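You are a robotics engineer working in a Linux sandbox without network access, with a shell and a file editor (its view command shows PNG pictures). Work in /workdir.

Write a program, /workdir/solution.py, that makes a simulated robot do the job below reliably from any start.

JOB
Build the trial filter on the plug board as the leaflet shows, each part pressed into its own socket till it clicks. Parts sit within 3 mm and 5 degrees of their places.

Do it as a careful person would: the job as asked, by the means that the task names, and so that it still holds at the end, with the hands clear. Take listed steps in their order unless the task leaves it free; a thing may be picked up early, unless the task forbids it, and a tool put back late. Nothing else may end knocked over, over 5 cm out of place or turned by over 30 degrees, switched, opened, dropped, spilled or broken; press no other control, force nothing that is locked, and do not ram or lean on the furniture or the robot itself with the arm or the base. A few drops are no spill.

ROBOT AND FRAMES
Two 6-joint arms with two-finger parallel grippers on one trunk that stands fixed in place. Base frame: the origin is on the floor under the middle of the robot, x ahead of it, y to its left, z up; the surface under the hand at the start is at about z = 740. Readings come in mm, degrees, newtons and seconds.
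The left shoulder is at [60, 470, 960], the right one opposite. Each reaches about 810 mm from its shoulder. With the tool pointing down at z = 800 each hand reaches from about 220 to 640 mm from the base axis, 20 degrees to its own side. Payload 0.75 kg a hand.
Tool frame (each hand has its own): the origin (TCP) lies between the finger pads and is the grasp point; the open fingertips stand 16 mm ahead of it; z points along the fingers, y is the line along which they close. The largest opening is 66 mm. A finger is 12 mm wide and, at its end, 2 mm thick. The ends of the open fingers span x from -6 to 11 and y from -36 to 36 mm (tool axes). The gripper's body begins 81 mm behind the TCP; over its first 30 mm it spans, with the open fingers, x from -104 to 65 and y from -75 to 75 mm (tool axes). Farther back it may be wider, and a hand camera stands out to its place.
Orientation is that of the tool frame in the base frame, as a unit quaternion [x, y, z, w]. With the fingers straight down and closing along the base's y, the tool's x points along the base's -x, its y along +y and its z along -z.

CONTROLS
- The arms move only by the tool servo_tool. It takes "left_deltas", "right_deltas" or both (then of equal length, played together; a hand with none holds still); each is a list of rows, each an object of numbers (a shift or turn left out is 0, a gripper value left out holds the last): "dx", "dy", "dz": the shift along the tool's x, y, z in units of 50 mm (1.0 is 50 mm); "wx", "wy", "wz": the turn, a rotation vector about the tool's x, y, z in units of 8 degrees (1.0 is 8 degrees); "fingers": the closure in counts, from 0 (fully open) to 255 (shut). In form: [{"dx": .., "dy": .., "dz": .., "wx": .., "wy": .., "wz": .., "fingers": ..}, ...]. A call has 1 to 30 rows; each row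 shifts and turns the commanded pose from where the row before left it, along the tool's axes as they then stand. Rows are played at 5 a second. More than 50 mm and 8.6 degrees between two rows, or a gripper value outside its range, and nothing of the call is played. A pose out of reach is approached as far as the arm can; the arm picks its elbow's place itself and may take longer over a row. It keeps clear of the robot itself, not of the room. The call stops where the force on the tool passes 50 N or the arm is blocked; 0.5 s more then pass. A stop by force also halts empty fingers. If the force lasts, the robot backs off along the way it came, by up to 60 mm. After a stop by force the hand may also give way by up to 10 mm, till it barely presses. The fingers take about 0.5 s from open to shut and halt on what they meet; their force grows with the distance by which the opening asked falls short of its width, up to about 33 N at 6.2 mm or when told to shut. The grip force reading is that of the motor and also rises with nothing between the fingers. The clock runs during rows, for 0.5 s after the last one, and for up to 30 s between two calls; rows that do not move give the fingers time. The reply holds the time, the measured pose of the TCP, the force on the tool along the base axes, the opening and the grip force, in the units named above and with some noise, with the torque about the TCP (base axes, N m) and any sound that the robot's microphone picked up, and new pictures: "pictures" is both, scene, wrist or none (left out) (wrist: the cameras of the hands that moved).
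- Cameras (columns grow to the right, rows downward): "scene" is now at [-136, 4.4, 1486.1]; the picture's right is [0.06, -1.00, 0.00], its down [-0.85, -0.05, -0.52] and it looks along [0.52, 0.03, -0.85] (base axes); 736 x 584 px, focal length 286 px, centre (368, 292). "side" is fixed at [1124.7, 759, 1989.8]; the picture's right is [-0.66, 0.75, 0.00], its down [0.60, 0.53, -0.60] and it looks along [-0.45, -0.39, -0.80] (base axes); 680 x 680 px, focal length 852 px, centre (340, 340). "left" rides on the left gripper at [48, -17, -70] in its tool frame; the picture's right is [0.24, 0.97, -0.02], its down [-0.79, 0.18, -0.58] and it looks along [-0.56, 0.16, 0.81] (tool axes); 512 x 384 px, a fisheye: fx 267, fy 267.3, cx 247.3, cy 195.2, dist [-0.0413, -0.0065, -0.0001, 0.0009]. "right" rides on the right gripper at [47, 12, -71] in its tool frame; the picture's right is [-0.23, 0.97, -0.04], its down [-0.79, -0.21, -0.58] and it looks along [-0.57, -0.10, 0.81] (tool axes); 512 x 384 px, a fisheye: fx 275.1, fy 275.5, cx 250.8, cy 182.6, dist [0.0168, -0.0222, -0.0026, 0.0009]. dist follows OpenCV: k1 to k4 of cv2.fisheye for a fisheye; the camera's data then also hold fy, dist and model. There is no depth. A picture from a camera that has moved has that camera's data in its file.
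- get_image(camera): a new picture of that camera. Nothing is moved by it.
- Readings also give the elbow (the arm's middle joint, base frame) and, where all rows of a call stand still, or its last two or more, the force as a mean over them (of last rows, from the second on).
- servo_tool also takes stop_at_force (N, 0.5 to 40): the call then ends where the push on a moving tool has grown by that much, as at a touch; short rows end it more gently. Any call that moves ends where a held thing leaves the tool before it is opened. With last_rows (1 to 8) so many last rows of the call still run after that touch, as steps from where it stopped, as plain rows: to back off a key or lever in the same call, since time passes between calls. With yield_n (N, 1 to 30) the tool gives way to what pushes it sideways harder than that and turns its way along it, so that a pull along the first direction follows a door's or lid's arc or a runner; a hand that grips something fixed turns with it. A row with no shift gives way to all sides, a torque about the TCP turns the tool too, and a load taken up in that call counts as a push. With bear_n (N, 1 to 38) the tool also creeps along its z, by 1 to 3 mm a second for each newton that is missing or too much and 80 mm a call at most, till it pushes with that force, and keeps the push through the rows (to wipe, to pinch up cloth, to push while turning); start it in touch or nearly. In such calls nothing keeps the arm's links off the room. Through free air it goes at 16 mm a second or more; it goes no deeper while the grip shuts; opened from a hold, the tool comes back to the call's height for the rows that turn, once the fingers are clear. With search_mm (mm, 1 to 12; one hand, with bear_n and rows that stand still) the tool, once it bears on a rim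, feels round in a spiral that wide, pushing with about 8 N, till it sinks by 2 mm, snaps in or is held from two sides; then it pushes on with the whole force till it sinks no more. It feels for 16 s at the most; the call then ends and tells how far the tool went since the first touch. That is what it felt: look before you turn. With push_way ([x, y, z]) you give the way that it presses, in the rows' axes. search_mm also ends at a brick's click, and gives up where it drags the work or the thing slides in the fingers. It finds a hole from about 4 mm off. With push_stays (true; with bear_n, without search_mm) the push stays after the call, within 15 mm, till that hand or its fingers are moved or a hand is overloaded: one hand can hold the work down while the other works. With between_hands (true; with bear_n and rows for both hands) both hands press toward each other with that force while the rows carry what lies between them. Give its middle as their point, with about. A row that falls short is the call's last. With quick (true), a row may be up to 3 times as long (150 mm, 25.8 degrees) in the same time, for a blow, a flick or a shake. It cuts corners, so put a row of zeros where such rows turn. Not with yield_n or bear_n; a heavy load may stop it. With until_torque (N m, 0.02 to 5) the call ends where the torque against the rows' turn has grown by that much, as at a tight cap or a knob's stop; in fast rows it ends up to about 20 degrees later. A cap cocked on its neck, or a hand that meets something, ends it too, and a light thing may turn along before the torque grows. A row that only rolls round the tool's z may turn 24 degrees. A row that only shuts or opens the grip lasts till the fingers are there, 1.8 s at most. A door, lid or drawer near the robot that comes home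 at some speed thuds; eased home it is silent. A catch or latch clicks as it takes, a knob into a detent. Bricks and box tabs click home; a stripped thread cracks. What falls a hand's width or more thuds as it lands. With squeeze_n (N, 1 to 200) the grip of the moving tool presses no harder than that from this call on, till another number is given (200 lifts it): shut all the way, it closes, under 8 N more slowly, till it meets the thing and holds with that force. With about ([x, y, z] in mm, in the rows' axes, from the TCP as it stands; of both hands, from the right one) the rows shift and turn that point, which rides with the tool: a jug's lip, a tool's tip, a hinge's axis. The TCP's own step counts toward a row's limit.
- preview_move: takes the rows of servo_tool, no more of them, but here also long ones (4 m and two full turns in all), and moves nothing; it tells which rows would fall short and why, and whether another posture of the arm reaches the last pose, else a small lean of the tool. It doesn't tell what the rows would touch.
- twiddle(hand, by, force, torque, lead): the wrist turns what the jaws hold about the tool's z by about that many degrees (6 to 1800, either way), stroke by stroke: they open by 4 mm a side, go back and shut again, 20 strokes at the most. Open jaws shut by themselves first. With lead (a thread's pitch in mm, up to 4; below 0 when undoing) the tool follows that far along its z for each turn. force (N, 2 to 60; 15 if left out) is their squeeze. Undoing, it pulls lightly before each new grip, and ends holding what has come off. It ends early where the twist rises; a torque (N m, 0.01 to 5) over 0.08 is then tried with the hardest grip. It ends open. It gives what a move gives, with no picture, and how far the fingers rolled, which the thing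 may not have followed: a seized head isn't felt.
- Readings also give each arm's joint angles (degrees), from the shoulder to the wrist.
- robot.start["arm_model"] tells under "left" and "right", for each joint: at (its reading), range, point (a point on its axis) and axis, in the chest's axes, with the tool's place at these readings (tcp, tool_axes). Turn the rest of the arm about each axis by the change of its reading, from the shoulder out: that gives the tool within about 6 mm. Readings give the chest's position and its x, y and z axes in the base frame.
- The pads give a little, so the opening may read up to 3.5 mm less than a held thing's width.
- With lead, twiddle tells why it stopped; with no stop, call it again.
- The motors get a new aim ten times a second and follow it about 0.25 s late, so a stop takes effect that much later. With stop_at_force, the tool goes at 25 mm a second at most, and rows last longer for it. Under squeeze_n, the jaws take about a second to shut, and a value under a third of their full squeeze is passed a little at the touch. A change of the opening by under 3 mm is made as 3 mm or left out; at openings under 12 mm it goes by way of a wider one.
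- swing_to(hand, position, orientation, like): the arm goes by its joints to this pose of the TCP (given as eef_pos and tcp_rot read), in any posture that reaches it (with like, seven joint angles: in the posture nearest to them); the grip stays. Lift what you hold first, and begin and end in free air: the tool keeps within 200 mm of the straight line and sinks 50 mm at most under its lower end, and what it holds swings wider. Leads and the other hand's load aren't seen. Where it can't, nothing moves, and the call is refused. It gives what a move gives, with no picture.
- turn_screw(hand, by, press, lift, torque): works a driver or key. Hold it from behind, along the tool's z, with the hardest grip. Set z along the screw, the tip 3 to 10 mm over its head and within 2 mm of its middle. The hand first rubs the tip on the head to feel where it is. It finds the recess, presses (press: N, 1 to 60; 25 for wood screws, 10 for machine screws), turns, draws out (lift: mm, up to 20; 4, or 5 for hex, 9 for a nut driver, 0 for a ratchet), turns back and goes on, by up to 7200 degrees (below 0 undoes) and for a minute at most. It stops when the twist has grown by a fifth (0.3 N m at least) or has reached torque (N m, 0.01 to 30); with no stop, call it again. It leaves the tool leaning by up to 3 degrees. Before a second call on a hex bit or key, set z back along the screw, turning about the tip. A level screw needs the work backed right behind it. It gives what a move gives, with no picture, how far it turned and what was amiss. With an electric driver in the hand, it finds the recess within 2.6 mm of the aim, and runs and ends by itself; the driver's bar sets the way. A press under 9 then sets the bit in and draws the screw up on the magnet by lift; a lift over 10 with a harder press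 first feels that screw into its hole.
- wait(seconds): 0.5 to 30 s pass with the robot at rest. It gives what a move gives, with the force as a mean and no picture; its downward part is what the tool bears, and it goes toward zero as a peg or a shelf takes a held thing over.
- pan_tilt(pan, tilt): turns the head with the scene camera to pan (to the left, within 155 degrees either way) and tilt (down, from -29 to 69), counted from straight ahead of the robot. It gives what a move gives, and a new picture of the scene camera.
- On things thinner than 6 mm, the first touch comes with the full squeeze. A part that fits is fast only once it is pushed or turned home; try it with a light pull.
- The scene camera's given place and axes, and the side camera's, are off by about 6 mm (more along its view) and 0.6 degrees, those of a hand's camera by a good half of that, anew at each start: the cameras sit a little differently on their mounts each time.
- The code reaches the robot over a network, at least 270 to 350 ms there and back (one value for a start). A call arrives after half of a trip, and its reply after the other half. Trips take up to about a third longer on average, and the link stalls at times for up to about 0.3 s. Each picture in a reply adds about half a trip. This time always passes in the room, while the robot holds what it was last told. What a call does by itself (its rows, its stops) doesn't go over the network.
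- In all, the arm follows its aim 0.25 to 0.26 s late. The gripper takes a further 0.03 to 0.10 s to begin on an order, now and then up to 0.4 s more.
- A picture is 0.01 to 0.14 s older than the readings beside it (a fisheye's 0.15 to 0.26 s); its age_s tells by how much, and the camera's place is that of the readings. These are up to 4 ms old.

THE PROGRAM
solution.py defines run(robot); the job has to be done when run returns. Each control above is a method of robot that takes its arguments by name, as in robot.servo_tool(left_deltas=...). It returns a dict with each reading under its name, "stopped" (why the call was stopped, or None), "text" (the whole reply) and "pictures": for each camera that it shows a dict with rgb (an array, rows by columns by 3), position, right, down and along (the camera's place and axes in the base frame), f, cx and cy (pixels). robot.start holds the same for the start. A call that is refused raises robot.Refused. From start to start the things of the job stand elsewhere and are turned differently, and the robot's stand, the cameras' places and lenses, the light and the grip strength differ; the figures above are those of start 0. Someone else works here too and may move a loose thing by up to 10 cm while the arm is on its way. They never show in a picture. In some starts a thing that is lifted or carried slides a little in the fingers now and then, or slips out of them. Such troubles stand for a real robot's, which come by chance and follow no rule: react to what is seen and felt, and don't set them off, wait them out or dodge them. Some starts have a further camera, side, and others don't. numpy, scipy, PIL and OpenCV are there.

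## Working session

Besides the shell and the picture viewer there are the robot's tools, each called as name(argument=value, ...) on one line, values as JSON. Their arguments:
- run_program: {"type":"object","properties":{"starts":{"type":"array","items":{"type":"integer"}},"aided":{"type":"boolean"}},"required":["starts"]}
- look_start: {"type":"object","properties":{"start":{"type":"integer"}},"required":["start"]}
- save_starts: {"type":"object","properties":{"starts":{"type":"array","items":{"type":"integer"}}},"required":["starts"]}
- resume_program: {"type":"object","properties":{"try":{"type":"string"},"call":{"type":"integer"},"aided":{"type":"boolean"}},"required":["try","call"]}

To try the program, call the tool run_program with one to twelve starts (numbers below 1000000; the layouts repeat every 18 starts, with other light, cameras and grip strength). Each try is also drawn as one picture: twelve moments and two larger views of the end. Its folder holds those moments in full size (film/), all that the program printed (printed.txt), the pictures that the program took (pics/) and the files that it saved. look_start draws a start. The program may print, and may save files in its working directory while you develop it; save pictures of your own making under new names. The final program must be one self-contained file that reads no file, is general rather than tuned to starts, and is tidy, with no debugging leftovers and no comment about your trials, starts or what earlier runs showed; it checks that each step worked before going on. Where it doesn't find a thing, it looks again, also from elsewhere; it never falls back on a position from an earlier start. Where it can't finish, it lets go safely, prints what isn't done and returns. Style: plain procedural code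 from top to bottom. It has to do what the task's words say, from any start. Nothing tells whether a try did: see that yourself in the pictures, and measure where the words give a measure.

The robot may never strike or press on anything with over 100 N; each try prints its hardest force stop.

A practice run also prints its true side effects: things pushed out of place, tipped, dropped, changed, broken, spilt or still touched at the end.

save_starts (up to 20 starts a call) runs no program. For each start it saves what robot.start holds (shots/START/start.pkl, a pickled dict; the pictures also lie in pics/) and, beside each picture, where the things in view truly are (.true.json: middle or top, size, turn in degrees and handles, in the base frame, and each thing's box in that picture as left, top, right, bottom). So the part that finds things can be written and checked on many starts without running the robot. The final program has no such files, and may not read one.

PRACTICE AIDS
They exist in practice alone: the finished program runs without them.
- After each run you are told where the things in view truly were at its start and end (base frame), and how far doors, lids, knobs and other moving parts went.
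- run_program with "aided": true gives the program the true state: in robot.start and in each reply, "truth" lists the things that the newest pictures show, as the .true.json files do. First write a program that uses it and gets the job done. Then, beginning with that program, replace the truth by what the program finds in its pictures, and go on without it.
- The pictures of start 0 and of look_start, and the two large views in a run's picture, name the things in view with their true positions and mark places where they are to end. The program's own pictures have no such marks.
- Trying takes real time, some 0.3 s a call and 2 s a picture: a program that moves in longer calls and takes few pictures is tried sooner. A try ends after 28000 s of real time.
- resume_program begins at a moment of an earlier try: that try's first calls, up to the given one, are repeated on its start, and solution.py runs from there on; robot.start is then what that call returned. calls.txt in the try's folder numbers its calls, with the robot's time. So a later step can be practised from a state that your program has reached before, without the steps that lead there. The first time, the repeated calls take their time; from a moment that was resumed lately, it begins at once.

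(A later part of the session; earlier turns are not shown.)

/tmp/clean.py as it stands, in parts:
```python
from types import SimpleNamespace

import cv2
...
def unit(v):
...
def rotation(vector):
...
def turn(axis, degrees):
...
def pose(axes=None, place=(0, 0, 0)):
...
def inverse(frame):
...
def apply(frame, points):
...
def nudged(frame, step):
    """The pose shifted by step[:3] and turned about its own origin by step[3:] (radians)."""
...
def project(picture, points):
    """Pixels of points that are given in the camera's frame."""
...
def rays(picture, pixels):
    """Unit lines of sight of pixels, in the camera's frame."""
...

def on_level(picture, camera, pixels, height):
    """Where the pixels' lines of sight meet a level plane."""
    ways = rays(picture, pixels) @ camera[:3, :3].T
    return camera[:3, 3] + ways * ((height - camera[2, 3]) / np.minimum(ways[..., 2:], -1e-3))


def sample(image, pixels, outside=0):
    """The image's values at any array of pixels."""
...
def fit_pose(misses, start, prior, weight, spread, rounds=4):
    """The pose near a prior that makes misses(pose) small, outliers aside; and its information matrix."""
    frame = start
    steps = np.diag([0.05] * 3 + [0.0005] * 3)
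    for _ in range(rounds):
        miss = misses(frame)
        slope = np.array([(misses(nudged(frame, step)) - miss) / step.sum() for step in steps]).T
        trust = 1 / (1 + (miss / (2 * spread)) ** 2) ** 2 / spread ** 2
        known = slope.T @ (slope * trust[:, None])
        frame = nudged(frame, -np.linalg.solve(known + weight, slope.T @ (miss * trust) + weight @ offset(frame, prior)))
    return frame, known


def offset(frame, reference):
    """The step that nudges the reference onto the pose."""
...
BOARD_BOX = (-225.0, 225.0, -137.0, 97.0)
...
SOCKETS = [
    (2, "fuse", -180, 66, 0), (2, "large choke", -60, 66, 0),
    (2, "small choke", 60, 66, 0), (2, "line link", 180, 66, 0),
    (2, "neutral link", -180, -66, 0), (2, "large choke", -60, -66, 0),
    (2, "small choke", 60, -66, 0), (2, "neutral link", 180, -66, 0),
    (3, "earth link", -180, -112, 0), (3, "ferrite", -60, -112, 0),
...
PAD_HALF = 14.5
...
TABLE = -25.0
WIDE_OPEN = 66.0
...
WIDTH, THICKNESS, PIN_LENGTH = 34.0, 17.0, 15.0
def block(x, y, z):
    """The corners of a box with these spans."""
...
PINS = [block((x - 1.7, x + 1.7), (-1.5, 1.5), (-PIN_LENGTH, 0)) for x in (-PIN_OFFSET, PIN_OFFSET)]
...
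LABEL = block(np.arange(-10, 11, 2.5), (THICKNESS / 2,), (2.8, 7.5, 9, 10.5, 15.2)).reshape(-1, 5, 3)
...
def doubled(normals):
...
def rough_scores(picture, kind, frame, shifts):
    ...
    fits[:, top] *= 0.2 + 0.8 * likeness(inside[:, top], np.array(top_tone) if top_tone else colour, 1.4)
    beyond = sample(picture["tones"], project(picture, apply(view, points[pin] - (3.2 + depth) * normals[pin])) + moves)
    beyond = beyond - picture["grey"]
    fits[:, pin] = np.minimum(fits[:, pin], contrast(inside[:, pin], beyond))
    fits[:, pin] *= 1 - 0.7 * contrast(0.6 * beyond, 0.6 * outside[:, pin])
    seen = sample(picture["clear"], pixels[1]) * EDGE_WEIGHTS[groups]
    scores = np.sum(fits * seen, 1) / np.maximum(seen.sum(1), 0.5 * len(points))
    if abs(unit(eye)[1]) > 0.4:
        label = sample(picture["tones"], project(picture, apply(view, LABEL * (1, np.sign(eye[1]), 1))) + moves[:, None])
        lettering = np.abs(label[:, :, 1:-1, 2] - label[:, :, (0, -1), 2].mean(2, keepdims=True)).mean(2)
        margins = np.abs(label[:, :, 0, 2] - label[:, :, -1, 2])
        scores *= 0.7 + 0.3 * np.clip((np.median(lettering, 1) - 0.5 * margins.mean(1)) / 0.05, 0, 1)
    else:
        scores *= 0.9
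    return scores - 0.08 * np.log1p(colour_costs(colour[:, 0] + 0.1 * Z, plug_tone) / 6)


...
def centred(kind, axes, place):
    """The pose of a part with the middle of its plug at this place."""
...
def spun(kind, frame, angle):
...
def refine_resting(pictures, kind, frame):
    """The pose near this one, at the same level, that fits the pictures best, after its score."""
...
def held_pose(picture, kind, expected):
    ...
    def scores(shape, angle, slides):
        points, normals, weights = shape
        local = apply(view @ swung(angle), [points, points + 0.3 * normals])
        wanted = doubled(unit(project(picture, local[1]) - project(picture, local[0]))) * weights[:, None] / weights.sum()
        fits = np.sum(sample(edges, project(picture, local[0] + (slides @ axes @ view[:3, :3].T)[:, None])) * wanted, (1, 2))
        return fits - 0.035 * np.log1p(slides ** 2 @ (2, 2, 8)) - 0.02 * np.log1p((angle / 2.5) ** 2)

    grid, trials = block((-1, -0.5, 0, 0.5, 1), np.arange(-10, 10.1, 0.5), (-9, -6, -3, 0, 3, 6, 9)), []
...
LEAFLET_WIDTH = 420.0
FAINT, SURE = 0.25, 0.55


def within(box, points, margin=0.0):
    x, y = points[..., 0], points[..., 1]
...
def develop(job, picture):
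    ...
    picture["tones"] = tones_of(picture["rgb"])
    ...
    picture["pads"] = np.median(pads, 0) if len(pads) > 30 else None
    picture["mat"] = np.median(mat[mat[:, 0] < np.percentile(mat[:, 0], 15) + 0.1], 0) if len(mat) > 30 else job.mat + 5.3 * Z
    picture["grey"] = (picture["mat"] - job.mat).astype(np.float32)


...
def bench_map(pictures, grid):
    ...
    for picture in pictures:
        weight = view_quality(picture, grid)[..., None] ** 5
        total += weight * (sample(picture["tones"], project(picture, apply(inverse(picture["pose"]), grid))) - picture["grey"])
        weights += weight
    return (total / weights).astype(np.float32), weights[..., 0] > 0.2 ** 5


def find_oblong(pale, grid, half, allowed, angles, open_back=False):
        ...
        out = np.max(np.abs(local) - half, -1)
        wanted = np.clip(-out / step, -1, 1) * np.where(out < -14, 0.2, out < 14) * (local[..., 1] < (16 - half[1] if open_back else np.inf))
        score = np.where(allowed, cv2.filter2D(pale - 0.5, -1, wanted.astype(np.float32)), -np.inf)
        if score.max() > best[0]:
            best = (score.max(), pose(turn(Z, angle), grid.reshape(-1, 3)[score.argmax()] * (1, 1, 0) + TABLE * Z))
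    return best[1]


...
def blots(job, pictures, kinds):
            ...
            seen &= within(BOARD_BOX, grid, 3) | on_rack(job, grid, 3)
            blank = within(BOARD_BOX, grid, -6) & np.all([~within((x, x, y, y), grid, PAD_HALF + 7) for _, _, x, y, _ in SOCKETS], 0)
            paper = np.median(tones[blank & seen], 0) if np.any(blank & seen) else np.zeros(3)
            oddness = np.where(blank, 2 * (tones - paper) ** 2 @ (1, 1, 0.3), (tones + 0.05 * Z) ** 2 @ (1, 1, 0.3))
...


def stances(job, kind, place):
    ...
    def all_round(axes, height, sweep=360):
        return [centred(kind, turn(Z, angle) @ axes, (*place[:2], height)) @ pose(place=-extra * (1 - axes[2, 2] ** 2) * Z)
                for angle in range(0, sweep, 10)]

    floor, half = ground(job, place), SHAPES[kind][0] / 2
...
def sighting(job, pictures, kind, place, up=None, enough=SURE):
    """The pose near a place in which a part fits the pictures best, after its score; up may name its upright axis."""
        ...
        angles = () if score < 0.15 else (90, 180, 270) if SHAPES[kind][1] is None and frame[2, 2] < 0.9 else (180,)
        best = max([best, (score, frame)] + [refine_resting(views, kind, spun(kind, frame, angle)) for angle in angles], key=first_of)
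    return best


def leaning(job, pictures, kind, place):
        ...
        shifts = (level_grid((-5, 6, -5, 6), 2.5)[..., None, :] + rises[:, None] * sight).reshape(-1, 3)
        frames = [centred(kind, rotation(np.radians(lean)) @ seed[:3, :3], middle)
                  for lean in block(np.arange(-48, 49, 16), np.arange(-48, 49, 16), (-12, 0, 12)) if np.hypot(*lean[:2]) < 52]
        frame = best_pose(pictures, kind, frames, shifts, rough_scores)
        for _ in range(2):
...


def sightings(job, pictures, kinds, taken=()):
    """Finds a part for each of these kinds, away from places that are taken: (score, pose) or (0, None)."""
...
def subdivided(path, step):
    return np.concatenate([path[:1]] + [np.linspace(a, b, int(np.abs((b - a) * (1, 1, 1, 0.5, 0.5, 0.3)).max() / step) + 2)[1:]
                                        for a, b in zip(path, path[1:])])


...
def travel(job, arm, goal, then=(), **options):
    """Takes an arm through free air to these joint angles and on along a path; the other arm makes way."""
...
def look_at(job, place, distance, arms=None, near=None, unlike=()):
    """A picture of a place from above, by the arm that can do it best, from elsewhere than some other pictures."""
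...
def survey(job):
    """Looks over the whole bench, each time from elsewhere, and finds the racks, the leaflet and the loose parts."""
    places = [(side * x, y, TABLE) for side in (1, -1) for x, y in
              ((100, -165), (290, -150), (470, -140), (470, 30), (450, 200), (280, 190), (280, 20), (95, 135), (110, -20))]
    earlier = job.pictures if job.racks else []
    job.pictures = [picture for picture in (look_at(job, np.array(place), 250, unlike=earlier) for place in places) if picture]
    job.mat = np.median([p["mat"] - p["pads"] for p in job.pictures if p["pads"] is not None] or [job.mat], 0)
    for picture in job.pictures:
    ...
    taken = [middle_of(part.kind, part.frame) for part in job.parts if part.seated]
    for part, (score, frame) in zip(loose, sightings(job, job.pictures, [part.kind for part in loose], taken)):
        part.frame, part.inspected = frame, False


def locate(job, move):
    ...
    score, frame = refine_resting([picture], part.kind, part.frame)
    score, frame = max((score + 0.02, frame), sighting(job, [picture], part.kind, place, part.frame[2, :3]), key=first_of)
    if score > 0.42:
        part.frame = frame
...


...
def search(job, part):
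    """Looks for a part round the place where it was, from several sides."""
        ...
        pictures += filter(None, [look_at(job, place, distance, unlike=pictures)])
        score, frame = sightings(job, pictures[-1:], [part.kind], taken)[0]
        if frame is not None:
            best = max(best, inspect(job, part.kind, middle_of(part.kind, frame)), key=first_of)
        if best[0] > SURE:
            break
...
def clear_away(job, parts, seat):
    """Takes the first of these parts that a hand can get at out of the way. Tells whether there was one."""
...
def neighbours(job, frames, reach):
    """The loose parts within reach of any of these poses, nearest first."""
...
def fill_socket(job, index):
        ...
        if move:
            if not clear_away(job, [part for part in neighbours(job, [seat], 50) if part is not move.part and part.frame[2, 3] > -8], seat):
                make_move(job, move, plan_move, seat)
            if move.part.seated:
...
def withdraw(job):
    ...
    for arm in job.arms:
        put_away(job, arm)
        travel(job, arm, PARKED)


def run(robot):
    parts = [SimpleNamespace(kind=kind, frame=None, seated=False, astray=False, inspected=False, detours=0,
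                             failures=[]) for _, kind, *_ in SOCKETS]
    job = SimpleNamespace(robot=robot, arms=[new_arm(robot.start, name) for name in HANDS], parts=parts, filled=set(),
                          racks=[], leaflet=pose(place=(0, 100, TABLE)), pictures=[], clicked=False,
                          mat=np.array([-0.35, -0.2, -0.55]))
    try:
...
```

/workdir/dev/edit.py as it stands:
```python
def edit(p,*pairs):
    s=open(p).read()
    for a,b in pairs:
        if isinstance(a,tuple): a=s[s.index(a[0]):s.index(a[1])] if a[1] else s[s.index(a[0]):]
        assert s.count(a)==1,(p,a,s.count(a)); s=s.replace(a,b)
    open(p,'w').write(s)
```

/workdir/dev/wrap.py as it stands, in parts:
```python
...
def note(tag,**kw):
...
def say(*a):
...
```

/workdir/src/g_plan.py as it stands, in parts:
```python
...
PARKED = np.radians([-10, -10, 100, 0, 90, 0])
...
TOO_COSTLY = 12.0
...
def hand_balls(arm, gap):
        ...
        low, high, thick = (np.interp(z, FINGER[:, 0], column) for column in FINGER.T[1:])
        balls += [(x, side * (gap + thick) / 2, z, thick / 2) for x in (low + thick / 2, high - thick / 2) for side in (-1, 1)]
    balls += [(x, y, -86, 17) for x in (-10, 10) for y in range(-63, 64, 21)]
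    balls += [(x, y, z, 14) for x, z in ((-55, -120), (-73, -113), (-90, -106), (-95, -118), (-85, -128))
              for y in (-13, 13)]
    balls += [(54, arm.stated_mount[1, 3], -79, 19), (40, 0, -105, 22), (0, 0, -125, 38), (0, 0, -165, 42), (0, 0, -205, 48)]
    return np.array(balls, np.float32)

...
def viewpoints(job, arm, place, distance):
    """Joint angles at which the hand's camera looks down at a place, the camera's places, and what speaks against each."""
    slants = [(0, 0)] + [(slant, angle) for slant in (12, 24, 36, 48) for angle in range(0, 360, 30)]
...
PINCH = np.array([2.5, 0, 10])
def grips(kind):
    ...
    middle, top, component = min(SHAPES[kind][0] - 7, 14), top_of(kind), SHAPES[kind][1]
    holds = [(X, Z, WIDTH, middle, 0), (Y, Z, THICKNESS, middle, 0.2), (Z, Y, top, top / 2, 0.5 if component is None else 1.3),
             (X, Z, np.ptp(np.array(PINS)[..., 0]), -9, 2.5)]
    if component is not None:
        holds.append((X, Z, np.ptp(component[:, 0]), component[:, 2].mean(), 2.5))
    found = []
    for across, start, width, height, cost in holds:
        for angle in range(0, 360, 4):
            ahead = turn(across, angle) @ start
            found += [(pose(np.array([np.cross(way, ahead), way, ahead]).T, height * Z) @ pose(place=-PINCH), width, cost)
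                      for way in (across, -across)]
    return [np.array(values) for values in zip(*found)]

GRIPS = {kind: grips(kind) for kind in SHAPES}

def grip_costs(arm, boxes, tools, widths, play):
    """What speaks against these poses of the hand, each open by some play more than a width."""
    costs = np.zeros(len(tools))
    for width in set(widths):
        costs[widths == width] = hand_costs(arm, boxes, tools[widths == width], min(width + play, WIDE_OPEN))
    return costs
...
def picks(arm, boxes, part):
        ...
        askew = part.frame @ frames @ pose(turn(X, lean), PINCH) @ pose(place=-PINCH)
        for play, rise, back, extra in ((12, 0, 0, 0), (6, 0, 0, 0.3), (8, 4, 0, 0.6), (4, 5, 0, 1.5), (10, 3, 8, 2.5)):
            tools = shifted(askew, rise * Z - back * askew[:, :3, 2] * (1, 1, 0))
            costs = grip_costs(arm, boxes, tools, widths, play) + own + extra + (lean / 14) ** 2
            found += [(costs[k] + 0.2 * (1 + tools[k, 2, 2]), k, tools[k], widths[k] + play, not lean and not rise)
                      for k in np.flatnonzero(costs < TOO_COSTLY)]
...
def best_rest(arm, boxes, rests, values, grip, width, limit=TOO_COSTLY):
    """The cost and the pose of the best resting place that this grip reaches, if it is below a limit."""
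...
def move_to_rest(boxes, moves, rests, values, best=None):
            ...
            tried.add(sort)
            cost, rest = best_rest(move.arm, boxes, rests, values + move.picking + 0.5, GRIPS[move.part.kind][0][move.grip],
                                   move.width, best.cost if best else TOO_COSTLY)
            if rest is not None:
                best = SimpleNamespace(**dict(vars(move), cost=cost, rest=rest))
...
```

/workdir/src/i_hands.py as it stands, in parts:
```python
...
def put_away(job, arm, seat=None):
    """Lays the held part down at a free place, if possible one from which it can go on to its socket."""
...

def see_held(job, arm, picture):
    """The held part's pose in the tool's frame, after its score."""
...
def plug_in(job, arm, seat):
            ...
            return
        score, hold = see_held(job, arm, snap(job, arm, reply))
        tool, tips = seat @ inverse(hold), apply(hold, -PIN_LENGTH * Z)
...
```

```bash
cd /workdir && python3 - <<'E'
import sys,re; sys.path.insert(0,'dev')
from edit import edit
edit('src/a_geom.py',
('''from types import SimpleNamespace
''','''"""Builds the trial filter on the plug board.

The head's camera finds the board, and views of its print then teach each arm its true geometry. The hands' cameras
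survey the bench for the parts. Socket by socket, in the leaflet's order, a part is looked at closely, picked up, laid
down for a better grip if need be, measured between the fingers, felt into its holes and pressed till it clicks.

Lengths are in mm and forces in N. Joint angles are in radians, other angles in degrees.
"""

from types import SimpleNamespace
'''),
('''def on_level(picture, camera, pixels, height):
    """Where the pixels' lines of sight meet a level plane."""
    ways = rays(picture, pixels) @ camera[:3, :3].T
    return camera[:3, 3] + ways * ((height - camera[2, 3]) / np.minimum(ways[..., 2:], -1e-3))


''',''),
('''        frame = nudged(frame, -np.linalg.solve(known + weight, slope.T @ (miss * trust) + weight @ offset(frame, prior)))
''','''        pull = slope.T @ (miss * trust) + weight @ offset(frame, prior)
        frame = nudged(frame, -np.linalg.solve(known + weight, pull))
'''))
edit('src/e_see.py',
('''        label = sample(picture["tones"], project(picture, apply(view, LABEL * (1, np.sign(eye[1]), 1))) + moves[:, None])
''','''        face = project(picture, apply(view, LABEL * (1, np.sign(eye[1]), 1)))
        label = sample(picture["tones"], face + moves[:, None])
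'''),
('''        wanted = doubled(unit(project(picture, local[1]) - project(picture, local[0]))) * weights[:, None] / weights.sum()
        fits = np.sum(sample(edges, project(picture, local[0] + (slides @ axes @ view[:3, :3].T)[:, None])) * wanted, (1, 2))
''','''        wanted = doubled(unit(project(picture, local[1]) - project(picture, local[0]))) * weights[:, None]
        pixels = project(picture, local[0] + (slides @ axes @ view[:3, :3].T)[:, None])
        fits = np.sum(sample(edges, pixels) * wanted, (1, 2)) / weights.sum()
'''),
('''    picture["mat"] = np.median(mat[mat[:, 0] < np.percentile(mat[:, 0], 15) + 0.1], 0) if len(mat) > 30 else job.mat + 5.3 * Z
''','''    picture["mat"] = job.mat + USUAL_GREY
    if len(mat) > 30:
        picture["mat"] = np.median(mat[mat[:, 0] < np.percentile(mat[:, 0], 15) + 0.1], 0)
'''),
('''FAINT, SURE = 0.25, 0.55
''','''FAINT, SURE = 0.25, 0.55
# Till they are measured: the tone of the board's grey, and that of the bench's green mat against it.
USUAL_GREY, USUAL_MAT = 5.3 * Z, np.array([-0.35, -0.2, -0.55])
'''),
('''        total += weight * (sample(picture["tones"], project(picture, apply(inverse(picture["pose"]), grid))) - picture["grey"])
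''','''        pixels = project(picture, apply(inverse(picture["pose"]), grid))
        total += weight * (sample(picture["tones"], pixels) - picture["grey"])
'''),
('''        wanted = np.clip(-out / step, -1, 1) * np.where(out < -14, 0.2, out < 14) * (local[..., 1] < (16 - half[1] if open_back else np.inf))
''','''        wanted = np.clip(-out / step, -1, 1) * np.where(out < -14, 0.2, out < 14)
        if open_back:
            wanted *= local[..., 1] < 16 - half[1]
'''),
('''            blank = within(BOARD_BOX, grid, -6) & np.all([~within((x, x, y, y), grid, PAD_HALF + 7) for _, _, x, y, _ in SOCKETS], 0)
''','''            pads = np.any([within((x, x, y, y), grid, PAD_HALF + 7) for _, _, x, y, _ in SOCKETS], 0)
            blank = within(BOARD_BOX, grid, -6) & ~pads
'''),
('''        return [centred(kind, turn(Z, angle) @ axes, (*place[:2], height)) @ pose(place=-extra * (1 - axes[2, 2] ** 2) * Z)
                for angle in range(0, sweep, 10)]
''','''        back = pose(place=-extra * (1 - axes[2, 2] ** 2) * Z)
        return [centred(kind, turn(Z, angle) @ axes, (*place[:2], height)) @ back for angle in range(0, sweep, 10)]
'''),
('''        best = max([best, (score, frame)] + [refine_resting(views, kind, spun(kind, frame, angle)) for angle in angles], key=first_of)
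''','''        rivals = [refine_resting(views, kind, spun(kind, frame, angle)) for angle in angles]
        best = max(best, (score, frame), *rivals, key=first_of)
'''),
('''        frames = [centred(kind, rotation(np.radians(lean)) @ seed[:3, :3], middle)
                  for lean in block(np.arange(-48, 49, 16), np.arange(-48, 49, 16), (-12, 0, 12)) if np.hypot(*lean[:2]) < 52]
''','''        leans = block(np.arange(-48, 49, 16), np.arange(-48, 49, 16), (-12, 0, 12))
        frames = [centred(kind, rotation(np.radians(lean)) @ seed[:3, :3], middle)
                  for lean in leans if np.hypot(*lean[:2]) < 52]
'''))
edit('src/f_move.py',
('''    return np.concatenate([path[:1]] + [np.linspace(a, b, int(np.abs((b - a) * (1, 1, 1, 0.5, 0.5, 0.3)).max() / step) + 2)[1:]
                                        for a, b in zip(path, path[1:])])
''','''    counts = np.abs(np.diff(path, axis=0) * (1, 1, 1, 0.5, 0.5, 0.3)).max(1) // step + 2
    return np.concatenate([path[:1]] + [np.linspace(a, b, int(n))[1:] for a, b, n in zip(path, path[1:], counts)])
'''))
edit('src/g_plan.py',
('''        balls += [(x, side * (gap + thick) / 2, z, thick / 2) for x in (low + thick / 2, high - thick / 2) for side in (-1, 1)]
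''','''        balls += [(x, side * (gap + thick) / 2, z, thick / 2)
                  for x in (low + thick / 2, high - thick / 2) for side in (-1, 1)]
'''),
('''    balls += [(54, arm.stated_mount[1, 3], -79, 19), (40, 0, -105, 22), (0, 0, -125, 38), (0, 0, -165, 42), (0, 0, -205, 48)]
''','''    balls += [(54, arm.stated_mount[1, 3], -79, 19), (40, 0, -105, 22)]
    balls += [(0, 0, -125, 38), (0, 0, -165, 42), (0, 0, -205, 48)]
'''),
('''"""Joint angles at which the hand's camera looks down at a place, the camera's places, and what speaks against each."""''',
 '''"""Ways for a hand's camera to look down at a place: joint angles, its places, and what speaks against each."""'''),
('''    holds = [(X, Z, WIDTH, middle, 0), (Y, Z, THICKNESS, middle, 0.2), (Z, Y, top, top / 2, 0.5 if component is None else 1.3),
             (X, Z, np.ptp(np.array(PINS)[..., 0]), -9, 2.5)]
''','''    holds = [(X, Z, WIDTH, middle, 0), (Y, Z, THICKNESS, middle, 0.2),
             (Z, Y, top, top / 2, 0.5 if component is None else 1.3), (X, Z, np.ptp(np.array(PINS)[..., 0]), -9, 2.5)]
'''),
('''            found += [(pose(np.array([np.cross(way, ahead), way, ahead]).T, height * Z) @ pose(place=-PINCH), width, cost)
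                      for way in (across, -across)]
''','''            for way in (across, -across):
                axes = np.array([np.cross(way, ahead), way, ahead]).T
                found.append((pose(axes, height * Z) @ pose(place=-PINCH), width, cost))
'''),
('''            cost, rest = best_rest(move.arm, boxes, rests, values + move.picking + 0.5, GRIPS[move.part.kind][0][move.grip],
                                   move.width, best.cost if best else TOO_COSTLY)
''','''            grip, limit = GRIPS[move.part.kind][0][move.grip], best.cost if best else TOO_COSTLY
            cost, rest = best_rest(move.arm, boxes, rests, values + move.picking + 0.5, grip, move.width, limit)
'''),
('def grip_costs(arm, boxes, tools, widths, play):','def grip_costs(arm, boxes, tools, widths, slack):'),
('each open by some play more','each open by some slack more'),
('min(width + play, WIDE_OPEN)','min(width + slack, WIDE_OPEN)'),
('for play, rise, back, extra in','for slack, rise, back, extra in'),
('tools, widths, play) + own','tools, widths, slack) + own'),
('widths[k] + play,','widths[k] + slack,'))
edit('src/h_look.py',
('''    places = [(side * x, y, TABLE) for side in (1, -1) for x, y in
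              ((100, -165), (290, -150), (470, -140), (470, 30), (450, 200), (280, 190), (280, 20), (95, 135), (110, -20))]
    earlier = job.pictures if job.racks else []
    job.pictures = [picture for picture in (look_at(job, np.array(place), 250, unlike=earlier) for place in places) if picture]
''','''    half = (100, -165), (290, -150), (470, -140), (470, 30), (450, 200), (280, 190), (280, 20), (95, 135), (110, -20)
    places = np.array([(side * x, y, TABLE) for side in (1, -1) for x, y in half])
    earlier = job.pictures if job.racks else []
    job.pictures = list(filter(None, (look_at(job, place, 250, unlike=earlier) for place in places)))
'''),
('''    for part, (score, frame) in zip(loose, sightings(job, job.pictures, [part.kind for part in loose], taken)):
        part.frame, part.inspected = frame, False
        say("survey", part.kind, score, frame is not None and frame[:3, 3])
''','''    for part, (_, frame) in zip(loose, sightings(job, job.pictures, [part.kind for part in loose], taken)):
        part.frame, part.inspected = frame, False
        say("survey", part.kind, _, frame is not None and frame[:3, 3])
'''),
('''    score, frame = max((score + 0.02, frame), sighting(job, [picture], part.kind, place, part.frame[2, :3]), key=first_of)
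''','''    afresh = sighting(job, [picture], part.kind, place, part.frame[2, :3])
    score, frame = max((score + 0.02, frame), afresh, key=first_of)
'''),
('''        score, frame = sightings(job, pictures[-1:], [part.kind], taken)[0]
        say("search", part.kind, float(score), frame is not None and frame[:3, 3])
        note("fit", what="search", kind=part.kind, frame=frame, score=score, place=place, taken=taken)
''','''        _, frame = sightings(job, pictures[-1:], [part.kind], taken)[0]
        say("search", part.kind, float(_), frame is not None and frame[:3, 3])
        note("fit", what="search", kind=part.kind, frame=frame, score=_, place=place, taken=taken)
'''))
s=open('src/i_hands.py').read(); s=re.sub(r'\brise\(job','lift_hand(job',s); s=s.replace('def see_held(job, arm, picture)','def see_held(arm, picture)').replace('see_held(job, arm, snap','see_held(arm, snap'); open('src/i_hands.py','w').write(s)
edit('src/j_job.py',
('''            if not clear_away(job, [part for part in neighbours(job, [seat], 50) if part is not move.part and part.frame[2, 3] > -8], seat):
''','''            in_the_way = [part for part in neighbours(job, [seat], 50) if part.frame[2, 3] > -8]
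            if not clear_away(job, [part for part in in_the_way if part is not move.part], seat):
'''),
('''        put_away(job, arm)
        travel(job, arm, PARKED)
''','''        try:
            put_away(job, arm)
            travel(job, arm, PARKED)
        except job.robot.Refused as refusal:
            print(f"The {arm.name} hand couldn't be taken clear:", refusal)
'''),
('''pictures=[], clicked=False,
                          mat=np.array([-0.35, -0.2, -0.55]))''','''pictures=[], clicked=False, mat=USUAL_MAT)'''))
E
python3 dev/final.py /tmp/clean.py; cat dev/sum.sh; cat dev/e12.py | head -20
```

```text
unused globals {'_', 'rays'}
UNDEFINED in withdraw {'refusal'}
UNDEFINED in run {'refusal'}
1988 lines; long: [(1434, 121)]
#!/bin/bash
# compact story of a run
for f in "$@"; do echo "#### $f"; grep -E '=====|locate|plan |SEATED|NO CLICK|PICK FAILED|DROPPED|RESULT.*False|search|!!|laid|circle|CHECK|CLEAR|DRAW|ABOVE|pressed from' $f/say.txt | grep -v "'heard': 'snap'}" | sed -E 's/ +/ /g' | awk '
/=====/{printf "\n%s %s %s %s %s:", $1,$2,$4,$5,$6; next}
/ locate /{for(i=1;i<=NF;i++) if($i ~ /^-?[0-9]\.[0-9][0-9]$/){printf " L%s",$i; break}; next}
/ plan /{ $1="";$2="";$3=""; gsub(/array|[()\047,]/,""); gsub(/ +/," "); printf " P{%s}",$0; next}
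/ laid /{printf " laid"; next}
/ circle /{printf " c%s",$4; next}
{ $2=""; printf " %s",substr($0,1,170)}'; echo; done
def run(robot):
    job = SimpleNamespace(robot=robot, arms=[new_arm(robot.start, name) for name in HANDS], clicked=False)
    rng=np.random.default_rng(0)
    for arm in job.arms:
        pin_aim(job, arm); follow(job, arm, [PARKED])
    hold=inverse(GRIPS['fuse'][0][72]); tips=apply(hold,-15*Z)
    for arm in job.arms:
        for k in range(8): follow(job,arm,[PARKED+np.radians([10,15,-10,0,-20,0])+np.radians(rng.uniform(-1,1,6)*[8,12,8,30,15,40])])
        for k in range(14):
            while True:
                seat=pose(turn(Z,rng.uniform(0,360)),(rng.uniform(470,630),arm.shoulder[1]-arm.side*rng.uniform(0,60),880)); tool=seat@inverse(hold)
                if strain(joints_for(arm,tool))<.3 and strain(joints_for(arm,shifted(tool,60*Z)))<.3: break
            for mode in 'AB':
                over=shifted(tool,55*Z); follow(job,arm,[joints_for(arm,over),*line_to(arm,shifted(tool,8*Z),over)],rest=2); n=_L.n
                if mode=='A':
                    settle(job,arm,shifted(tool,4*Z),(.7,.7,2.5),point=tips); follow(job,arm,line_to(arm,tool),stride=4,free=False)
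                else:
                    line_up(job,arm,tool,tips); q=arm.joints
                    move_joints(job,arm,-np.eye(6)[1]*miss_of(arm,tool,tips)[2]/joint_levers(arm,arm.joints,apply(tool,tips))[2,1],rows=3)
                m=miss_of(arm,tool,tips); sl=joint_levers(arm,arm.joints,apply(tool,tips))[:3,1]
```

```bash
cd /workdir && python3 - <<'E'
import re
s=open('src/a_geom.py').read()
m=re.search(r'def rays\(.*?\n\n\n',s,re.S); s=s.replace(m.group(0),''); open('src/a_geom.py','w').write(s)
open('dev/base.py','a').write('\n'+m.group(0)+'''def on_level(picture, camera, pixels, height):
    ways = rays(picture, pixels) @ camera[:3, :3].T
    return camera[:3, 3] + ways * ((height - camera[2, 3]) / np.minimum(ways[..., 2:], -1e-3))
''')
E
python3 dev/final.py /tmp/clean.py; awk 'length>120' /tmp/clean.py; ls runs/021_start30 | tr '\n' ' '
```

```text
unused globals {'_'}
UNDEFINED in withdraw {'refusal'}
UNDEFINED in run {'refusal'}
1975 lines; long: [(1421, 121)]
        for slack, rise, back, extra in ((12, 0, 0, 0), (6, 0, 0, 0.3), (8, 4, 0, 0.6), (4, 5, 0, 1.5), (10, 3, 8, 2.5)):
calls.txt film film.png log.pkl pics printed.txt say.txt solution.py 
```

```bash
cd /workdir && python3 - <<'E'
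import sys; sys.path.insert(0,'dev')
from edit import edit
edit('src/g_plan.py',
('''    found = []
    for lean in (0, -8, 8, -16, 16):
''','''    approaches = (12, 0, 0, 0), (6, 0, 0, 0.3), (8, 4, 0, 0.6), (4, 5, 0, 1.5), (10, 3, 8, 2.5)
    found = []
    for lean in (0, -8, 8, -16, 16):
'''),
('in ((12, 0, 0, 0), (6, 0, 0, 0.3), (8, 4, 0, 0.6), (4, 5, 0, 1.5), (10, 3, 8, 2.5)):','in approaches:'))
E
python3 dev/final.py /tmp/clean.py; ./mk.sh
```

```text
unused globals {'_'}
UNDEFINED in withdraw {'refusal'}
UNDEFINED in run {'refusal'}
1976 lines; long: []
```

run_program(starts=[74,75,76,77,78,80,82,86,87,89])

```text
start 74: the program ran to its end; ended at 1609 s after 643 calls; force stops 0; side effects: none; picture: runs/022_start74/film.png
truly, at the start (base frame, mm): fuse plug middle [304.0, -514.0, 758.0], turned 157.0 degrees; large choke middle [263.0, -338.0, 758.0], turned -1.0 degrees; small choke middle [688.0, 399.0, 758.0], turned -118.0 degrees; line link middle [623.0, 356.0, 758.0], turned 2.0 degrees; neutral link middle [674.0, -411.0, 758.0], turned -149.0 degrees; large choke middle [368.0, 398.0, 758.0], turned -105.0 degrees; small choke middle [330.0, 229.0, 758.0], turned -72.0 degrees; neutral link middle [476.0, -278.0, 758.0], turned -76.0 degrees; earth link middle [328.0, 476.0, 758.0], turned -11.0 degrees; ferrite plug middle [272.0, 3.0, 758.0], turned 171.0 degrees; earth link middle [567.0, 201.0, 758.0], turned -1.0 degrees; earth link middle [446.0, 232.0, 758.0], turned 120.0 degrees; varistor plug middle [384.0, -451.0, 758.0], turned -117.0 degrees; resistor plug middle [482.0, 456.0, 758.0], turned -139.0 degrees; film capacitor middle [400.0, -281.0, 760.0], turned 0.0 degrees; film capacitor middle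 [252.0, 135.0, 758.0], turned -131.0 degrees
truly, at the end (base frame, mm): fuse plug middle [491.0, 159.0, 781.0], turned 92.0 degrees; large choke middle [363.0, 35.0, 793.0], turned 92.0 degrees; small choke middle [499.0, -81.0, 789.0], turned 92.0 degrees; line link middle [504.0, -201.0, 782.0], turned 92.0 degrees; neutral link middle [372.0, -205.0, 782.0], turned 92.0 degrees; large choke middle [495.0, 40.0, 793.0], turned 92.0 degrees; small choke middle [367.0, -85.0, 789.0], turned 92.0 degrees; neutral link middle [359.0, 155.0, 782.0], turned 92.0 degrees; earth link middle [313.0, 153.0, 783.0], turned -88.0 degrees; ferrite plug middle [317.0, 33.0, 784.0], turned 92.0 degrees; earth link middle [326.0, -207.0, 783.0], turned -88.0 degrees; earth link middle [322.0, -87.0, 783.0], turned 92.0 degrees; varistor plug middle [426.0, 121.0, 789.0], turned 2.0 degrees; resistor plug middle [428.0, 73.0, 781.0], turned 2.0 degrees; film capacitor middle [434.0, -119.0, 788.0], turned -178.0 degrees; film capacitor middle [430.0, 1.0, 787.0], turned 2.0 degrees
calls 643 pics 97 real 1429s cpu 101s

start 75: the program ran to its end; ended at 1561 s after 647 calls; force stops 0; side effects: none; picture: runs/022_start75/film.png
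truly, at the start (base frame, mm): fuse plug middle [280.0, -262.0, 758.0], turned 177.0 degrees; large choke middle [457.0, -400.0, 758.0], turned 99.0 degrees; small choke middle [295.0, 222.0, 758.0], turned -47.0 degrees; line link middle [295.0, 288.0, 758.0], turned -17.0 degrees; neutral link middle [651.0, -264.0, 758.0], turned 147.0 degrees; large choke middle [286.0, 412.0, 758.0], turned -156.0 degrees; small choke middle [300.0, 154.0, 758.0], turned 161.0 degrees; neutral link middle [621.0, -422.0, 758.0], turned 13.0 degrees; earth link middle [605.0, 216.0, 758.0], turned -120.0 degrees; ferrite plug middle [298.0, -40.0, 758.0], turned -8.0 degrees; earth link middle [332.0, 505.0, 758.0], turned 37.0 degrees; earth link middle [726.0, 273.0, 758.0], turned 66.0 degrees; varistor plug middle [412.0, -235.0, 758.0], turned 74.0 degrees; resistor plug middle [700.0, 406.0, 758.0], turned -102.0 degrees; film capacitor middle [296.0, -126.0, 758.0], turned 11.0 degrees; film capacitor middle [528.0, 279.0, 758.0], turned -94.0 degrees
truly, at the end (base frame, mm): fuse plug middle [536.0, 209.0, 780.0], turned 89.0 degrees; large choke middle [402.0, 92.0, 792.0], turned 89.0 degrees; small choke middle [531.0, -31.0, 788.0], turned 89.0 degrees; line link middle [529.0, -151.0, 783.0], turned 89.0 degrees; neutral link middle [397.0, -149.0, 782.0], turned 89.0 degrees; large choke middle [533.0, 90.0, 793.0], turned 89.0 degrees; small choke middle [399.0, -28.0, 788.0], turned 89.0 degrees; neutral link middle [404.0, 212.0, 782.0], turned 89.0 degrees; earth link middle [351.0, -148.0, 782.0], turned 89.0 degrees; ferrite plug middle [355.0, 93.0, 783.0], turned 89.0 degrees; earth link middle [358.0, 213.0, 782.0], turned 89.0 degrees; earth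 link middle [353.0, -28.0, 782.0], turned 89.0 degrees; varistor plug middle [469.0, 175.0, 788.0], turned -1.0 degrees; resistor plug middle [468.0, 126.0, 780.0], turned -1.0 degrees; film capacitor middle [464.0, -66.0, 786.0], turned 179.0 degrees; film capacitor middle [467.0, 54.0, 786.0], turned -1.0 degrees
calls 647 pics 102 real 1369s cpu 106s

start 76: the program ran to its end; ended at 1654 s after 672 calls; force stops 0; side effects: none; picture: runs/022_start76/film.png
truly, at the start (base frame, mm): fuse plug middle [403.0, -298.0, 756.0], turned -140.0 degrees; large choke middle [213.0, -245.0, 753.0], turned -102.0 degrees; small choke middle [680.0, 400.0, 753.0], turned -83.0 degrees; line link middle [652.0, 184.0, 753.0], turned 13.0 degrees; neutral link middle [240.0, -321.0, 753.0], turned -160.0 degrees; large choke middle [390.0, 214.0, 753.0], turned -103.0 degrees; small choke middle [645.0, 332.0, 753.0], turned 120.0 degrees; neutral link middle [312.0, -297.0, 753.0], turned 17.0 degrees; earth link middle [289.0, 412.0, 753.0], turned -148.0 degrees; ferrite plug middle [441.0, -542.0, 753.0], turned -125.0 degrees; earth link middle [254.0, 186.0, 753.0], turned -92.0 degrees; earth link middle [480.0, 211.0, 753.0], turned -73.0 degrees; varistor plug middle [424.0, -482.0, 753.0], turned -13.0 degrees; resistor plug middle [400.0, 399.0, 753.0], turned 103.0 degrees; film capacitor middle [617.0, -433.0, 753.0], turned -11.0 degrees; film capacitor middle [235.0, 131.0, 753.0], turned -95.0 degrees
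truly, at the end (base frame, mm): fuse plug middle [497.0, 129.0, 775.0], turned 88.0 degrees; large choke middle [492.0, 9.0, 788.0], turned 88.0 degrees; small choke middle [356.0, -107.0, 783.0], turned 88.0 degrees; line link middle [484.0, -231.0, 777.0], turned 88.0 degrees; neutral link middle [365.0, 134.0, 778.0], turned 88.0 degrees; large choke middle [360.0, 13.0, 787.0], turned 88.0 degrees; small choke middle [488.0, -112.0, 783.0], turned 88.0 degrees; neutral link middle [352.0, -227.0, 777.0], turned -92.0 degrees; earth link middle [319.0, 135.0, 777.0], turned 88.0 degrees; ferrite plug middle [315.0, 14.0, 778.0], turned 88.0 degrees; earth link middle [310.0, -105.0, 777.0], turned 88.0 degrees; earth link middle [306.0, -226.0, 778.0], turned -92.0 degrees; varistor plug middle [429.0, 95.0, 783.0], turned 178.0 degrees; resistor plug middle [427.0, 47.0, 775.0], turned -2.0 degrees; film capacitor middle [421.0, -145.0, 782.0], turned 178.0 degrees; film capacitor middle [425.0, -25.0, 781.0], turned -2.0 degrees
calls 672 pics 100 real 1505s cpu 115s

start 77: the program ran to its end; ended at 1500 s after 617 calls; force stops 0; side effects: none; picture: runs/022_start77/film.png
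truly, at the start (base frame, mm): fuse plug middle [376.0, -187.0, 756.0], turned -71.0 degrees; large choke middle [677.0, -385.0, 756.0], turned -49.0 degrees; small choke middle [408.0, 569.0, 756.0], turned 67.0 degrees; line link middle [312.0, 556.0, 756.0], turned -96.0 degrees; neutral link middle [266.0, -326.0, 756.0], turned -17.0 degrees; large choke middle [686.0, 377.0, 756.0], turned 115.0 degrees; small choke middle [498.0, 317.0, 756.0], turned 71.0 degrees; neutral link middle [444.0, -193.0, 757.0], turned -174.0 degrees; earth link middle [334.0, 409.0, 775.0], turned 4.0 degrees; ferrite plug middle [266.0, -258.0, 756.0], turned -147.0 degrees; earth link middle [611.0, 544.0, 756.0], turned -101.0 degrees; earth link middle [297.0, 362.0, 756.0], turned 95.0 degrees; varistor plug middle [668.0, -225.0, 756.0], turned 167.0 degrees; resistor plug middle [294.0, 152.0, 756.0], turned 74.0 degrees; film capacitor middle [528.0, -386.0, 756.0], turned -82.0 degrees; film capacitor middle [371.0, 498.0, 756.0], turned -108.0 degrees
truly, at the end (base frame, mm): fuse plug middle [531.0, 250.0, 778.0], turned 90.0 degrees; large choke middle [530.0, 130.0, 791.0], turned 90.0 degrees; small choke middle [530.0, 10.0, 787.0], turned 90.0 degrees; line link middle [529.0, -111.0, 780.0], turned 90.0 degrees; neutral link middle [398.0, -111.0, 781.0], turned 90.0 degrees; large choke middle [398.0, 131.0, 791.0], turned 90.0 degrees; small choke middle [398.0, 10.0, 786.0], turned 90.0 degrees; neutral link middle [399.0, 250.0, 780.0], turned -90.0 degrees; earth link middle [353.0, 250.0, 780.0], turned 90.0 degrees; ferrite plug middle [352.0, 130.0, 781.0], turned 90.0 degrees; earth link middle [351.0, -110.0, 780.0], turned 90.0 degrees; earth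 link middle [352.0, 10.0, 780.0], turned 90.0 degrees; varistor plug middle [464.0, 214.0, 786.0], turned 0.0 degrees; resistor plug middle [465.0, 166.0, 779.0], turned 0.0 degrees; film capacitor middle [464.0, 94.0, 785.0], turned 0.0 degrees; film capacitor middle [463.0, -26.0, 785.0], turned 0.0 degrees
calls 617 pics 104 real 1352s cpu 105s

start 78: the program ran to its end; ended at 1397 s after 564 calls; force stops 0; side effects: none; picture: runs/022_start78/film.png
truly, at the start (base frame, mm): fuse plug middle [310.0, -81.0, 748.0], turned -175.0 degrees; large choke middle [279.0, -234.0, 748.0], turned 115.0 degrees; small choke middle [428.0, 577.0, 748.0], turned 112.0 degrees; line link middle [519.0, 597.0, 748.0], turned 26.0 degrees; neutral link middle [601.0, -375.0, 748.0], turned 107.0 degrees; large choke middle [557.0, 375.0, 748.0], turned -111.0 degrees; small choke middle [319.0, 83.0, 748.0], turned 25.0 degrees; neutral link middle [313.0, -148.0, 748.0], turned 134.0 degrees; earth link middle [380.0, 376.0, 748.0], turned 62.0 degrees; ferrite plug middle [530.0, -323.0, 748.0], turned -85.0 degrees; earth link middle [607.0, 552.0, 748.0], turned -72.0 degrees; earth link middle [717.0, 400.0, 748.0], turned -107.0 degrees; varistor plug middle [704.0, -193.0, 748.0], turned -128.0 degrees; resistor plug middle [620.0, 265.0, 748.0], turned 76.0 degrees; film capacitor middle [451.0, -343.0, 748.0], turned 45.0 degrees; film capacitor middle [306.0, 283.0, 748.0], turned 106.0 degrees
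truly, at the end (base frame, mm): fuse plug middle [558.0, 295.0, 771.0], turned 89.0 degrees; large choke middle [557.0, 176.0, 783.0], turned 89.0 degrees; small choke middle [556.0, 56.0, 779.0], turned 89.0 degrees; line link middle [554.0, -65.0, 773.0], turned 89.0 degrees; neutral link middle [426.0, 297.0, 773.0], turned -91.0 degrees; large choke middle [425.0, 176.0, 784.0], turned 89.0 degrees; small choke middle [424.0, 57.0, 779.0], turned 89.0 degrees; neutral link middle [422.0, -64.0, 773.0], turned 89.0 degrees; earth link middle [376.0, -63.0, 773.0], turned 89.0 degrees; ferrite plug middle [379.0, 177.0, 774.0], turned 89.0 degrees; earth link middle [378.0, 57.0, 773.0], turned 89.0 degrees; earth link middle [380.0, 297.0, 773.0], turned 89.0 degrees; varistor plug middle [491.0, 260.0, 779.0], turned -1.0 degrees; resistor plug middle [491.0, 212.0, 772.0], turned -1.0 degrees; film capacitor middle [489.0, 20.0, 778.0], turned 179.0 degrees; film capacitor middle [491.0, 140.0, 777.0], turned -1.0 degrees
calls 564 pics 99 real 1207s cpu 98s

start 80: the simulator could not run this start; take another

start 82: the program ran to its end; ended at 1609 s after 706 calls; force stops 0; side effects: none; picture: runs/022_start82/film.png
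truly, at the start (base frame, mm): fuse plug middle [278.0, -224.0, 750.0], turned -155.0 degrees; large choke middle [254.0, -295.0, 750.0], turned 139.0 degrees; small choke middle [317.0, 121.0, 750.0], turned 152.0 degrees; line link middle [303.0, 228.0, 750.0], turned 91.0 degrees; neutral link middle [438.0, -222.0, 752.0], turned 6.0 degrees; large choke middle [385.0, 506.0, 750.0], turned -5.0 degrees; small choke middle [307.0, 357.0, 750.0], turned 157.0 degrees; neutral link middle [570.0, -217.0, 750.0], turned 0.0 degrees; earth link middle [682.0, 369.0, 750.0], turned -103.0 degrees; ferrite plug middle [289.0, 52.0, 750.0], turned -85.0 degrees; earth link middle [536.0, 511.0, 750.0], turned -58.0 degrees; earth link middle [601.0, 246.0, 750.0], turned -21.0 degrees; varistor plug middle [423.0, -373.0, 750.0], turned -86.0 degrees; resistor plug middle [293.0, 519.0, 750.0], turned 99.0 degrees; film capacitor middle [274.0, -97.0, 750.0], turned 165.0 degrees; film capacitor middle [624.0, 288.0, 750.0], turned -90.0 degrees
truly, at the end (base frame, mm): fuse plug middle [544.0, 218.0, 773.0], turned 88.0 degrees; large choke middle [409.0, 102.0, 785.0], turned 88.0 degrees; small choke middle [406.0, -18.0, 780.0], turned 88.0 degrees; line link middle [535.0, -142.0, 775.0], turned 88.0 degrees; neutral link middle [403.0, -139.0, 774.0], turned -92.0 degrees; large choke middle [541.0, 99.0, 785.0], turned 88.0 degrees; small choke middle [538.0, -22.0, 781.0], turned 88.0 degrees; neutral link middle [413.0, 222.0, 775.0], turned 88.0 degrees; earth link middle [357.0, -137.0, 774.0], turned 88.0 degrees; ferrite plug middle [363.0, 103.0, 777.0], turned 88.0 degrees; earth link middle [367.0, 223.0, 775.0], turned 88.0 degrees; earth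 link middle [360.0, -17.0, 775.0], turned 88.0 degrees; varistor plug middle [477.0, 184.0, 780.0], turned -2.0 degrees; resistor plug middle [476.0, 136.0, 773.0], turned -2.0 degrees; film capacitor middle [471.0, -56.0, 779.0], turned 178.0 degrees; film capacitor middle [474.0, 64.0, 779.0], turned -2.0 degrees
calls 706 pics 96 real 1453s cpu 103s

start 86: the program ran to its end; ended at 1547 s after 650 calls; force stops 0; side effects: none; picture: runs/022_start86/film.png
truly, at the start (base frame, mm): fuse plug middle [546.0, -318.0, 740.0], turned -129.0 degrees; large choke middle [285.0, -329.0, 740.0], turned -18.0 degrees; small choke middle [292.0, 16.0, 740.0], turned -150.0 degrees; line link middle [677.0, 202.0, 740.0], turned -130.0 degrees; neutral link middle [372.0, -326.0, 740.0], turned 7.0 degrees; large choke middle [602.0, 394.0, 740.0], turned 15.0 degrees; small choke middle [309.0, 424.0, 740.0], turned 13.0 degrees; neutral link middle [387.0, -515.0, 740.0], turned -61.0 degrees; earth link middle [280.0, 326.0, 740.0], turned 10.0 degrees; ferrite plug middle [460.0, -524.0, 740.0], turned -82.0 degrees; earth link middle [699.0, 350.0, 740.0], turned -4.0 degrees; earth link middle [507.0, 434.0, 740.0], turned -124.0 degrees; varistor plug middle [720.0, -376.0, 740.0], turned -153.0 degrees; resistor plug middle [654.0, 276.0, 740.0], turned -41.0 degrees; film capacitor middle [330.0, -431.0, 740.0], turned 172.0 degrees; film capacitor middle [422.0, 437.0, 740.0], turned 59.0 degrees
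truly, at the end (base frame, mm): fuse plug middle [541.0, 119.0, 763.0], turned 93.0 degrees; large choke middle [416.0, -9.0, 775.0], turned 93.0 degrees; small choke middle [555.0, -121.0, 771.0], turned 93.0 degrees; line link middle [561.0, -241.0, 765.0], turned 93.0 degrees; neutral link middle [410.0, 112.0, 765.0], turned 93.0 degrees; large choke middle [548.0, -2.0, 775.0], turned 93.0 degrees; small choke middle [423.0, -129.0, 770.0], turned 93.0 degrees; neutral link middle [429.0, -248.0, 765.0], turned 93.0 degrees; earth link middle [377.0, -131.0, 765.0], turned 93.0 degrees; ferrite plug middle [370.0, -11.0, 766.0], turned 93.0 degrees; earth link middle [364.0, 109.0, 764.0], turned 93.0 degrees; earth link middle [383.0, -251.0, 764.0], turned 93.0 degrees; varistor plug middle [477.0, 79.0, 771.0], turned 3.0 degrees; resistor plug middle [480.0, 31.0, 763.0], turned 3.0 degrees; film capacitor middle [484.0, -41.0, 769.0], turned 3.0 degrees; film capacitor middle [491.0, -161.0, 769.0], turned -177.0 degrees
calls 650 pics 97 real 1375s cpu 102s

start 87: the program ran to its end; ended at 1672 s after 671 calls; force stops 0; side effects: none; picture: runs/022_start87/film.png
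truly, at the start (base frame, mm): fuse plug middle [293.0, -169.0, 751.0], turned 125.0 degrees; large choke middle [722.0, -200.0, 751.0], turned 111.0 degrees; small choke middle [446.0, 320.0, 753.0], turned -64.0 degrees; line link middle [610.0, 520.0, 751.0], turned 41.0 degrees; neutral link middle [627.0, -164.0, 751.0], turned -29.0 degrees; large choke middle [300.0, 463.0, 751.0], turned 2.0 degrees; small choke middle [307.0, 140.0, 751.0], turned -21.0 degrees; neutral link middle [376.0, -382.0, 751.0], turned 138.0 degrees; earth link middle [491.0, 497.0, 751.0], turned -83.0 degrees; ferrite plug middle [302.0, -343.0, 751.0], turned -180.0 degrees; earth link middle [399.0, 562.0, 751.0], turned -132.0 degrees; earth link middle [608.0, 255.0, 751.0], turned -22.0 degrees; varistor plug middle [382.0, -185.0, 751.0], turned 168.0 degrees; resistor plug middle [614.0, 40.0, 751.0], turned 61.0 degrees; film capacitor middle [678.0, -322.0, 751.0], turned 119.0 degrees; film capacitor middle [712.0, 412.0, 751.0], turned -173.0 degrees
truly, at the end (base frame, mm): fuse plug middle [553.0, 248.0, 774.0], turned 90.0 degrees; large choke middle [421.0, 129.0, 786.0], turned 90.0 degrees; small choke middle [421.0, 9.0, 781.0], turned 90.0 degrees; line link middle [553.0, -112.0, 775.0], turned 90.0 degrees; neutral link middle [421.0, -112.0, 775.0], turned 90.0 degrees; large choke middle [553.0, 129.0, 786.0], turned 90.0 degrees; small choke middle [553.0, 9.0, 782.0], turned 90.0 degrees; neutral link middle [421.0, 249.0, 775.0], turned -90.0 degrees; earth link middle [375.0, -112.0, 775.0], turned 90.0 degrees; ferrite plug middle [375.0, 129.0, 776.0], turned 90.0 degrees; earth link middle [375.0, 249.0, 776.0], turned -90.0 degrees; earth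 link middle [375.0, 9.0, 776.0], turned 90.0 degrees; varistor plug middle [487.0, 212.0, 781.0], turned 0.0 degrees; resistor plug middle [487.0, 164.0, 774.0], turned 0.0 degrees; film capacitor middle [486.0, -28.0, 780.0], turned 180.0 degrees; film capacitor middle [487.0, 92.0, 781.0], turned 0.0 degrees
calls 671 pics 97 real 1529s cpu 111s

start 89: the program ran to its end; ended at 1600 s after 653 calls; force stops 0; side effects: none; picture: runs/022_start89/film.png
truly, at the start (base frame, mm): fuse plug middle [451.0, -100.0, 752.0], turned -167.0 degrees; large choke middle [622.0, -307.0, 750.0], turned 91.0 degrees; small choke middle [408.0, 605.0, 750.0], turned 109.0 degrees; line link middle [367.0, 401.0, 750.0], turned 5.0 degrees; neutral link middle [601.0, -97.0, 750.0], turned 88.0 degrees; large choke middle [449.0, 400.0, 752.0], turned -97.0 degrees; small choke middle [751.0, 559.0, 750.0], turned -9.0 degrees; neutral link middle [312.0, -240.0, 750.0], turned -174.0 degrees; earth link middle [692.0, 411.0, 750.0], turned 152.0 degrees; ferrite plug middle [319.0, 159.0, 750.0], turned -84.0 degrees; earth link middle [289.0, 444.0, 750.0], turned 47.0 degrees; earth link middle [519.0, 413.0, 750.0], turned -96.0 degrees; varistor plug middle [425.0, -315.0, 750.0], turned -177.0 degrees; resistor plug middle [623.0, 162.0, 750.0], turned -108.0 degrees; film capacitor middle [671.0, -219.0, 750.0], turned -80.0 degrees; film capacitor middle [664.0, 626.0, 750.0], turned -141.0 degrees
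truly, at the end (base frame, mm): fuse plug middle [555.0, 334.0, 772.0], turned 91.0 degrees; large choke middle [556.0, 214.0, 785.0], turned 91.0 degrees; small choke middle [558.0, 94.0, 781.0], turned 91.0 degrees; line link middle [559.0, -27.0, 775.0], turned 91.0 degrees; neutral link middle [427.0, -28.0, 774.0], turned 91.0 degrees; large choke middle [424.0, 212.0, 785.0], turned 91.0 degrees; small choke middle [426.0, 92.0, 780.0], turned 91.0 degrees; neutral link middle [423.0, 332.0, 774.0], turned -89.0 degrees; earth link middle [380.0, 92.0, 775.0], turned 91.0 degrees; ferrite plug middle [378.0, 211.0, 775.0], turned 91.0 degrees; earth link middle [377.0, 331.0, 775.0], turned -89.0 degrees; earth link middle [381.0, -28.0, 774.0], turned 91.0 degrees; varistor plug middle [489.0, 297.0, 780.0], turned 1.0 degrees; resistor plug middle [490.0, 249.0, 773.0], turned 1.0 degrees; film capacitor middle [491.0, 177.0, 779.0], turned -179.0 degrees; film capacitor middle [492.0, 57.0, 779.0], turned 1.0 degrees
calls 653 pics 101 real 1424s cpu 108s
```

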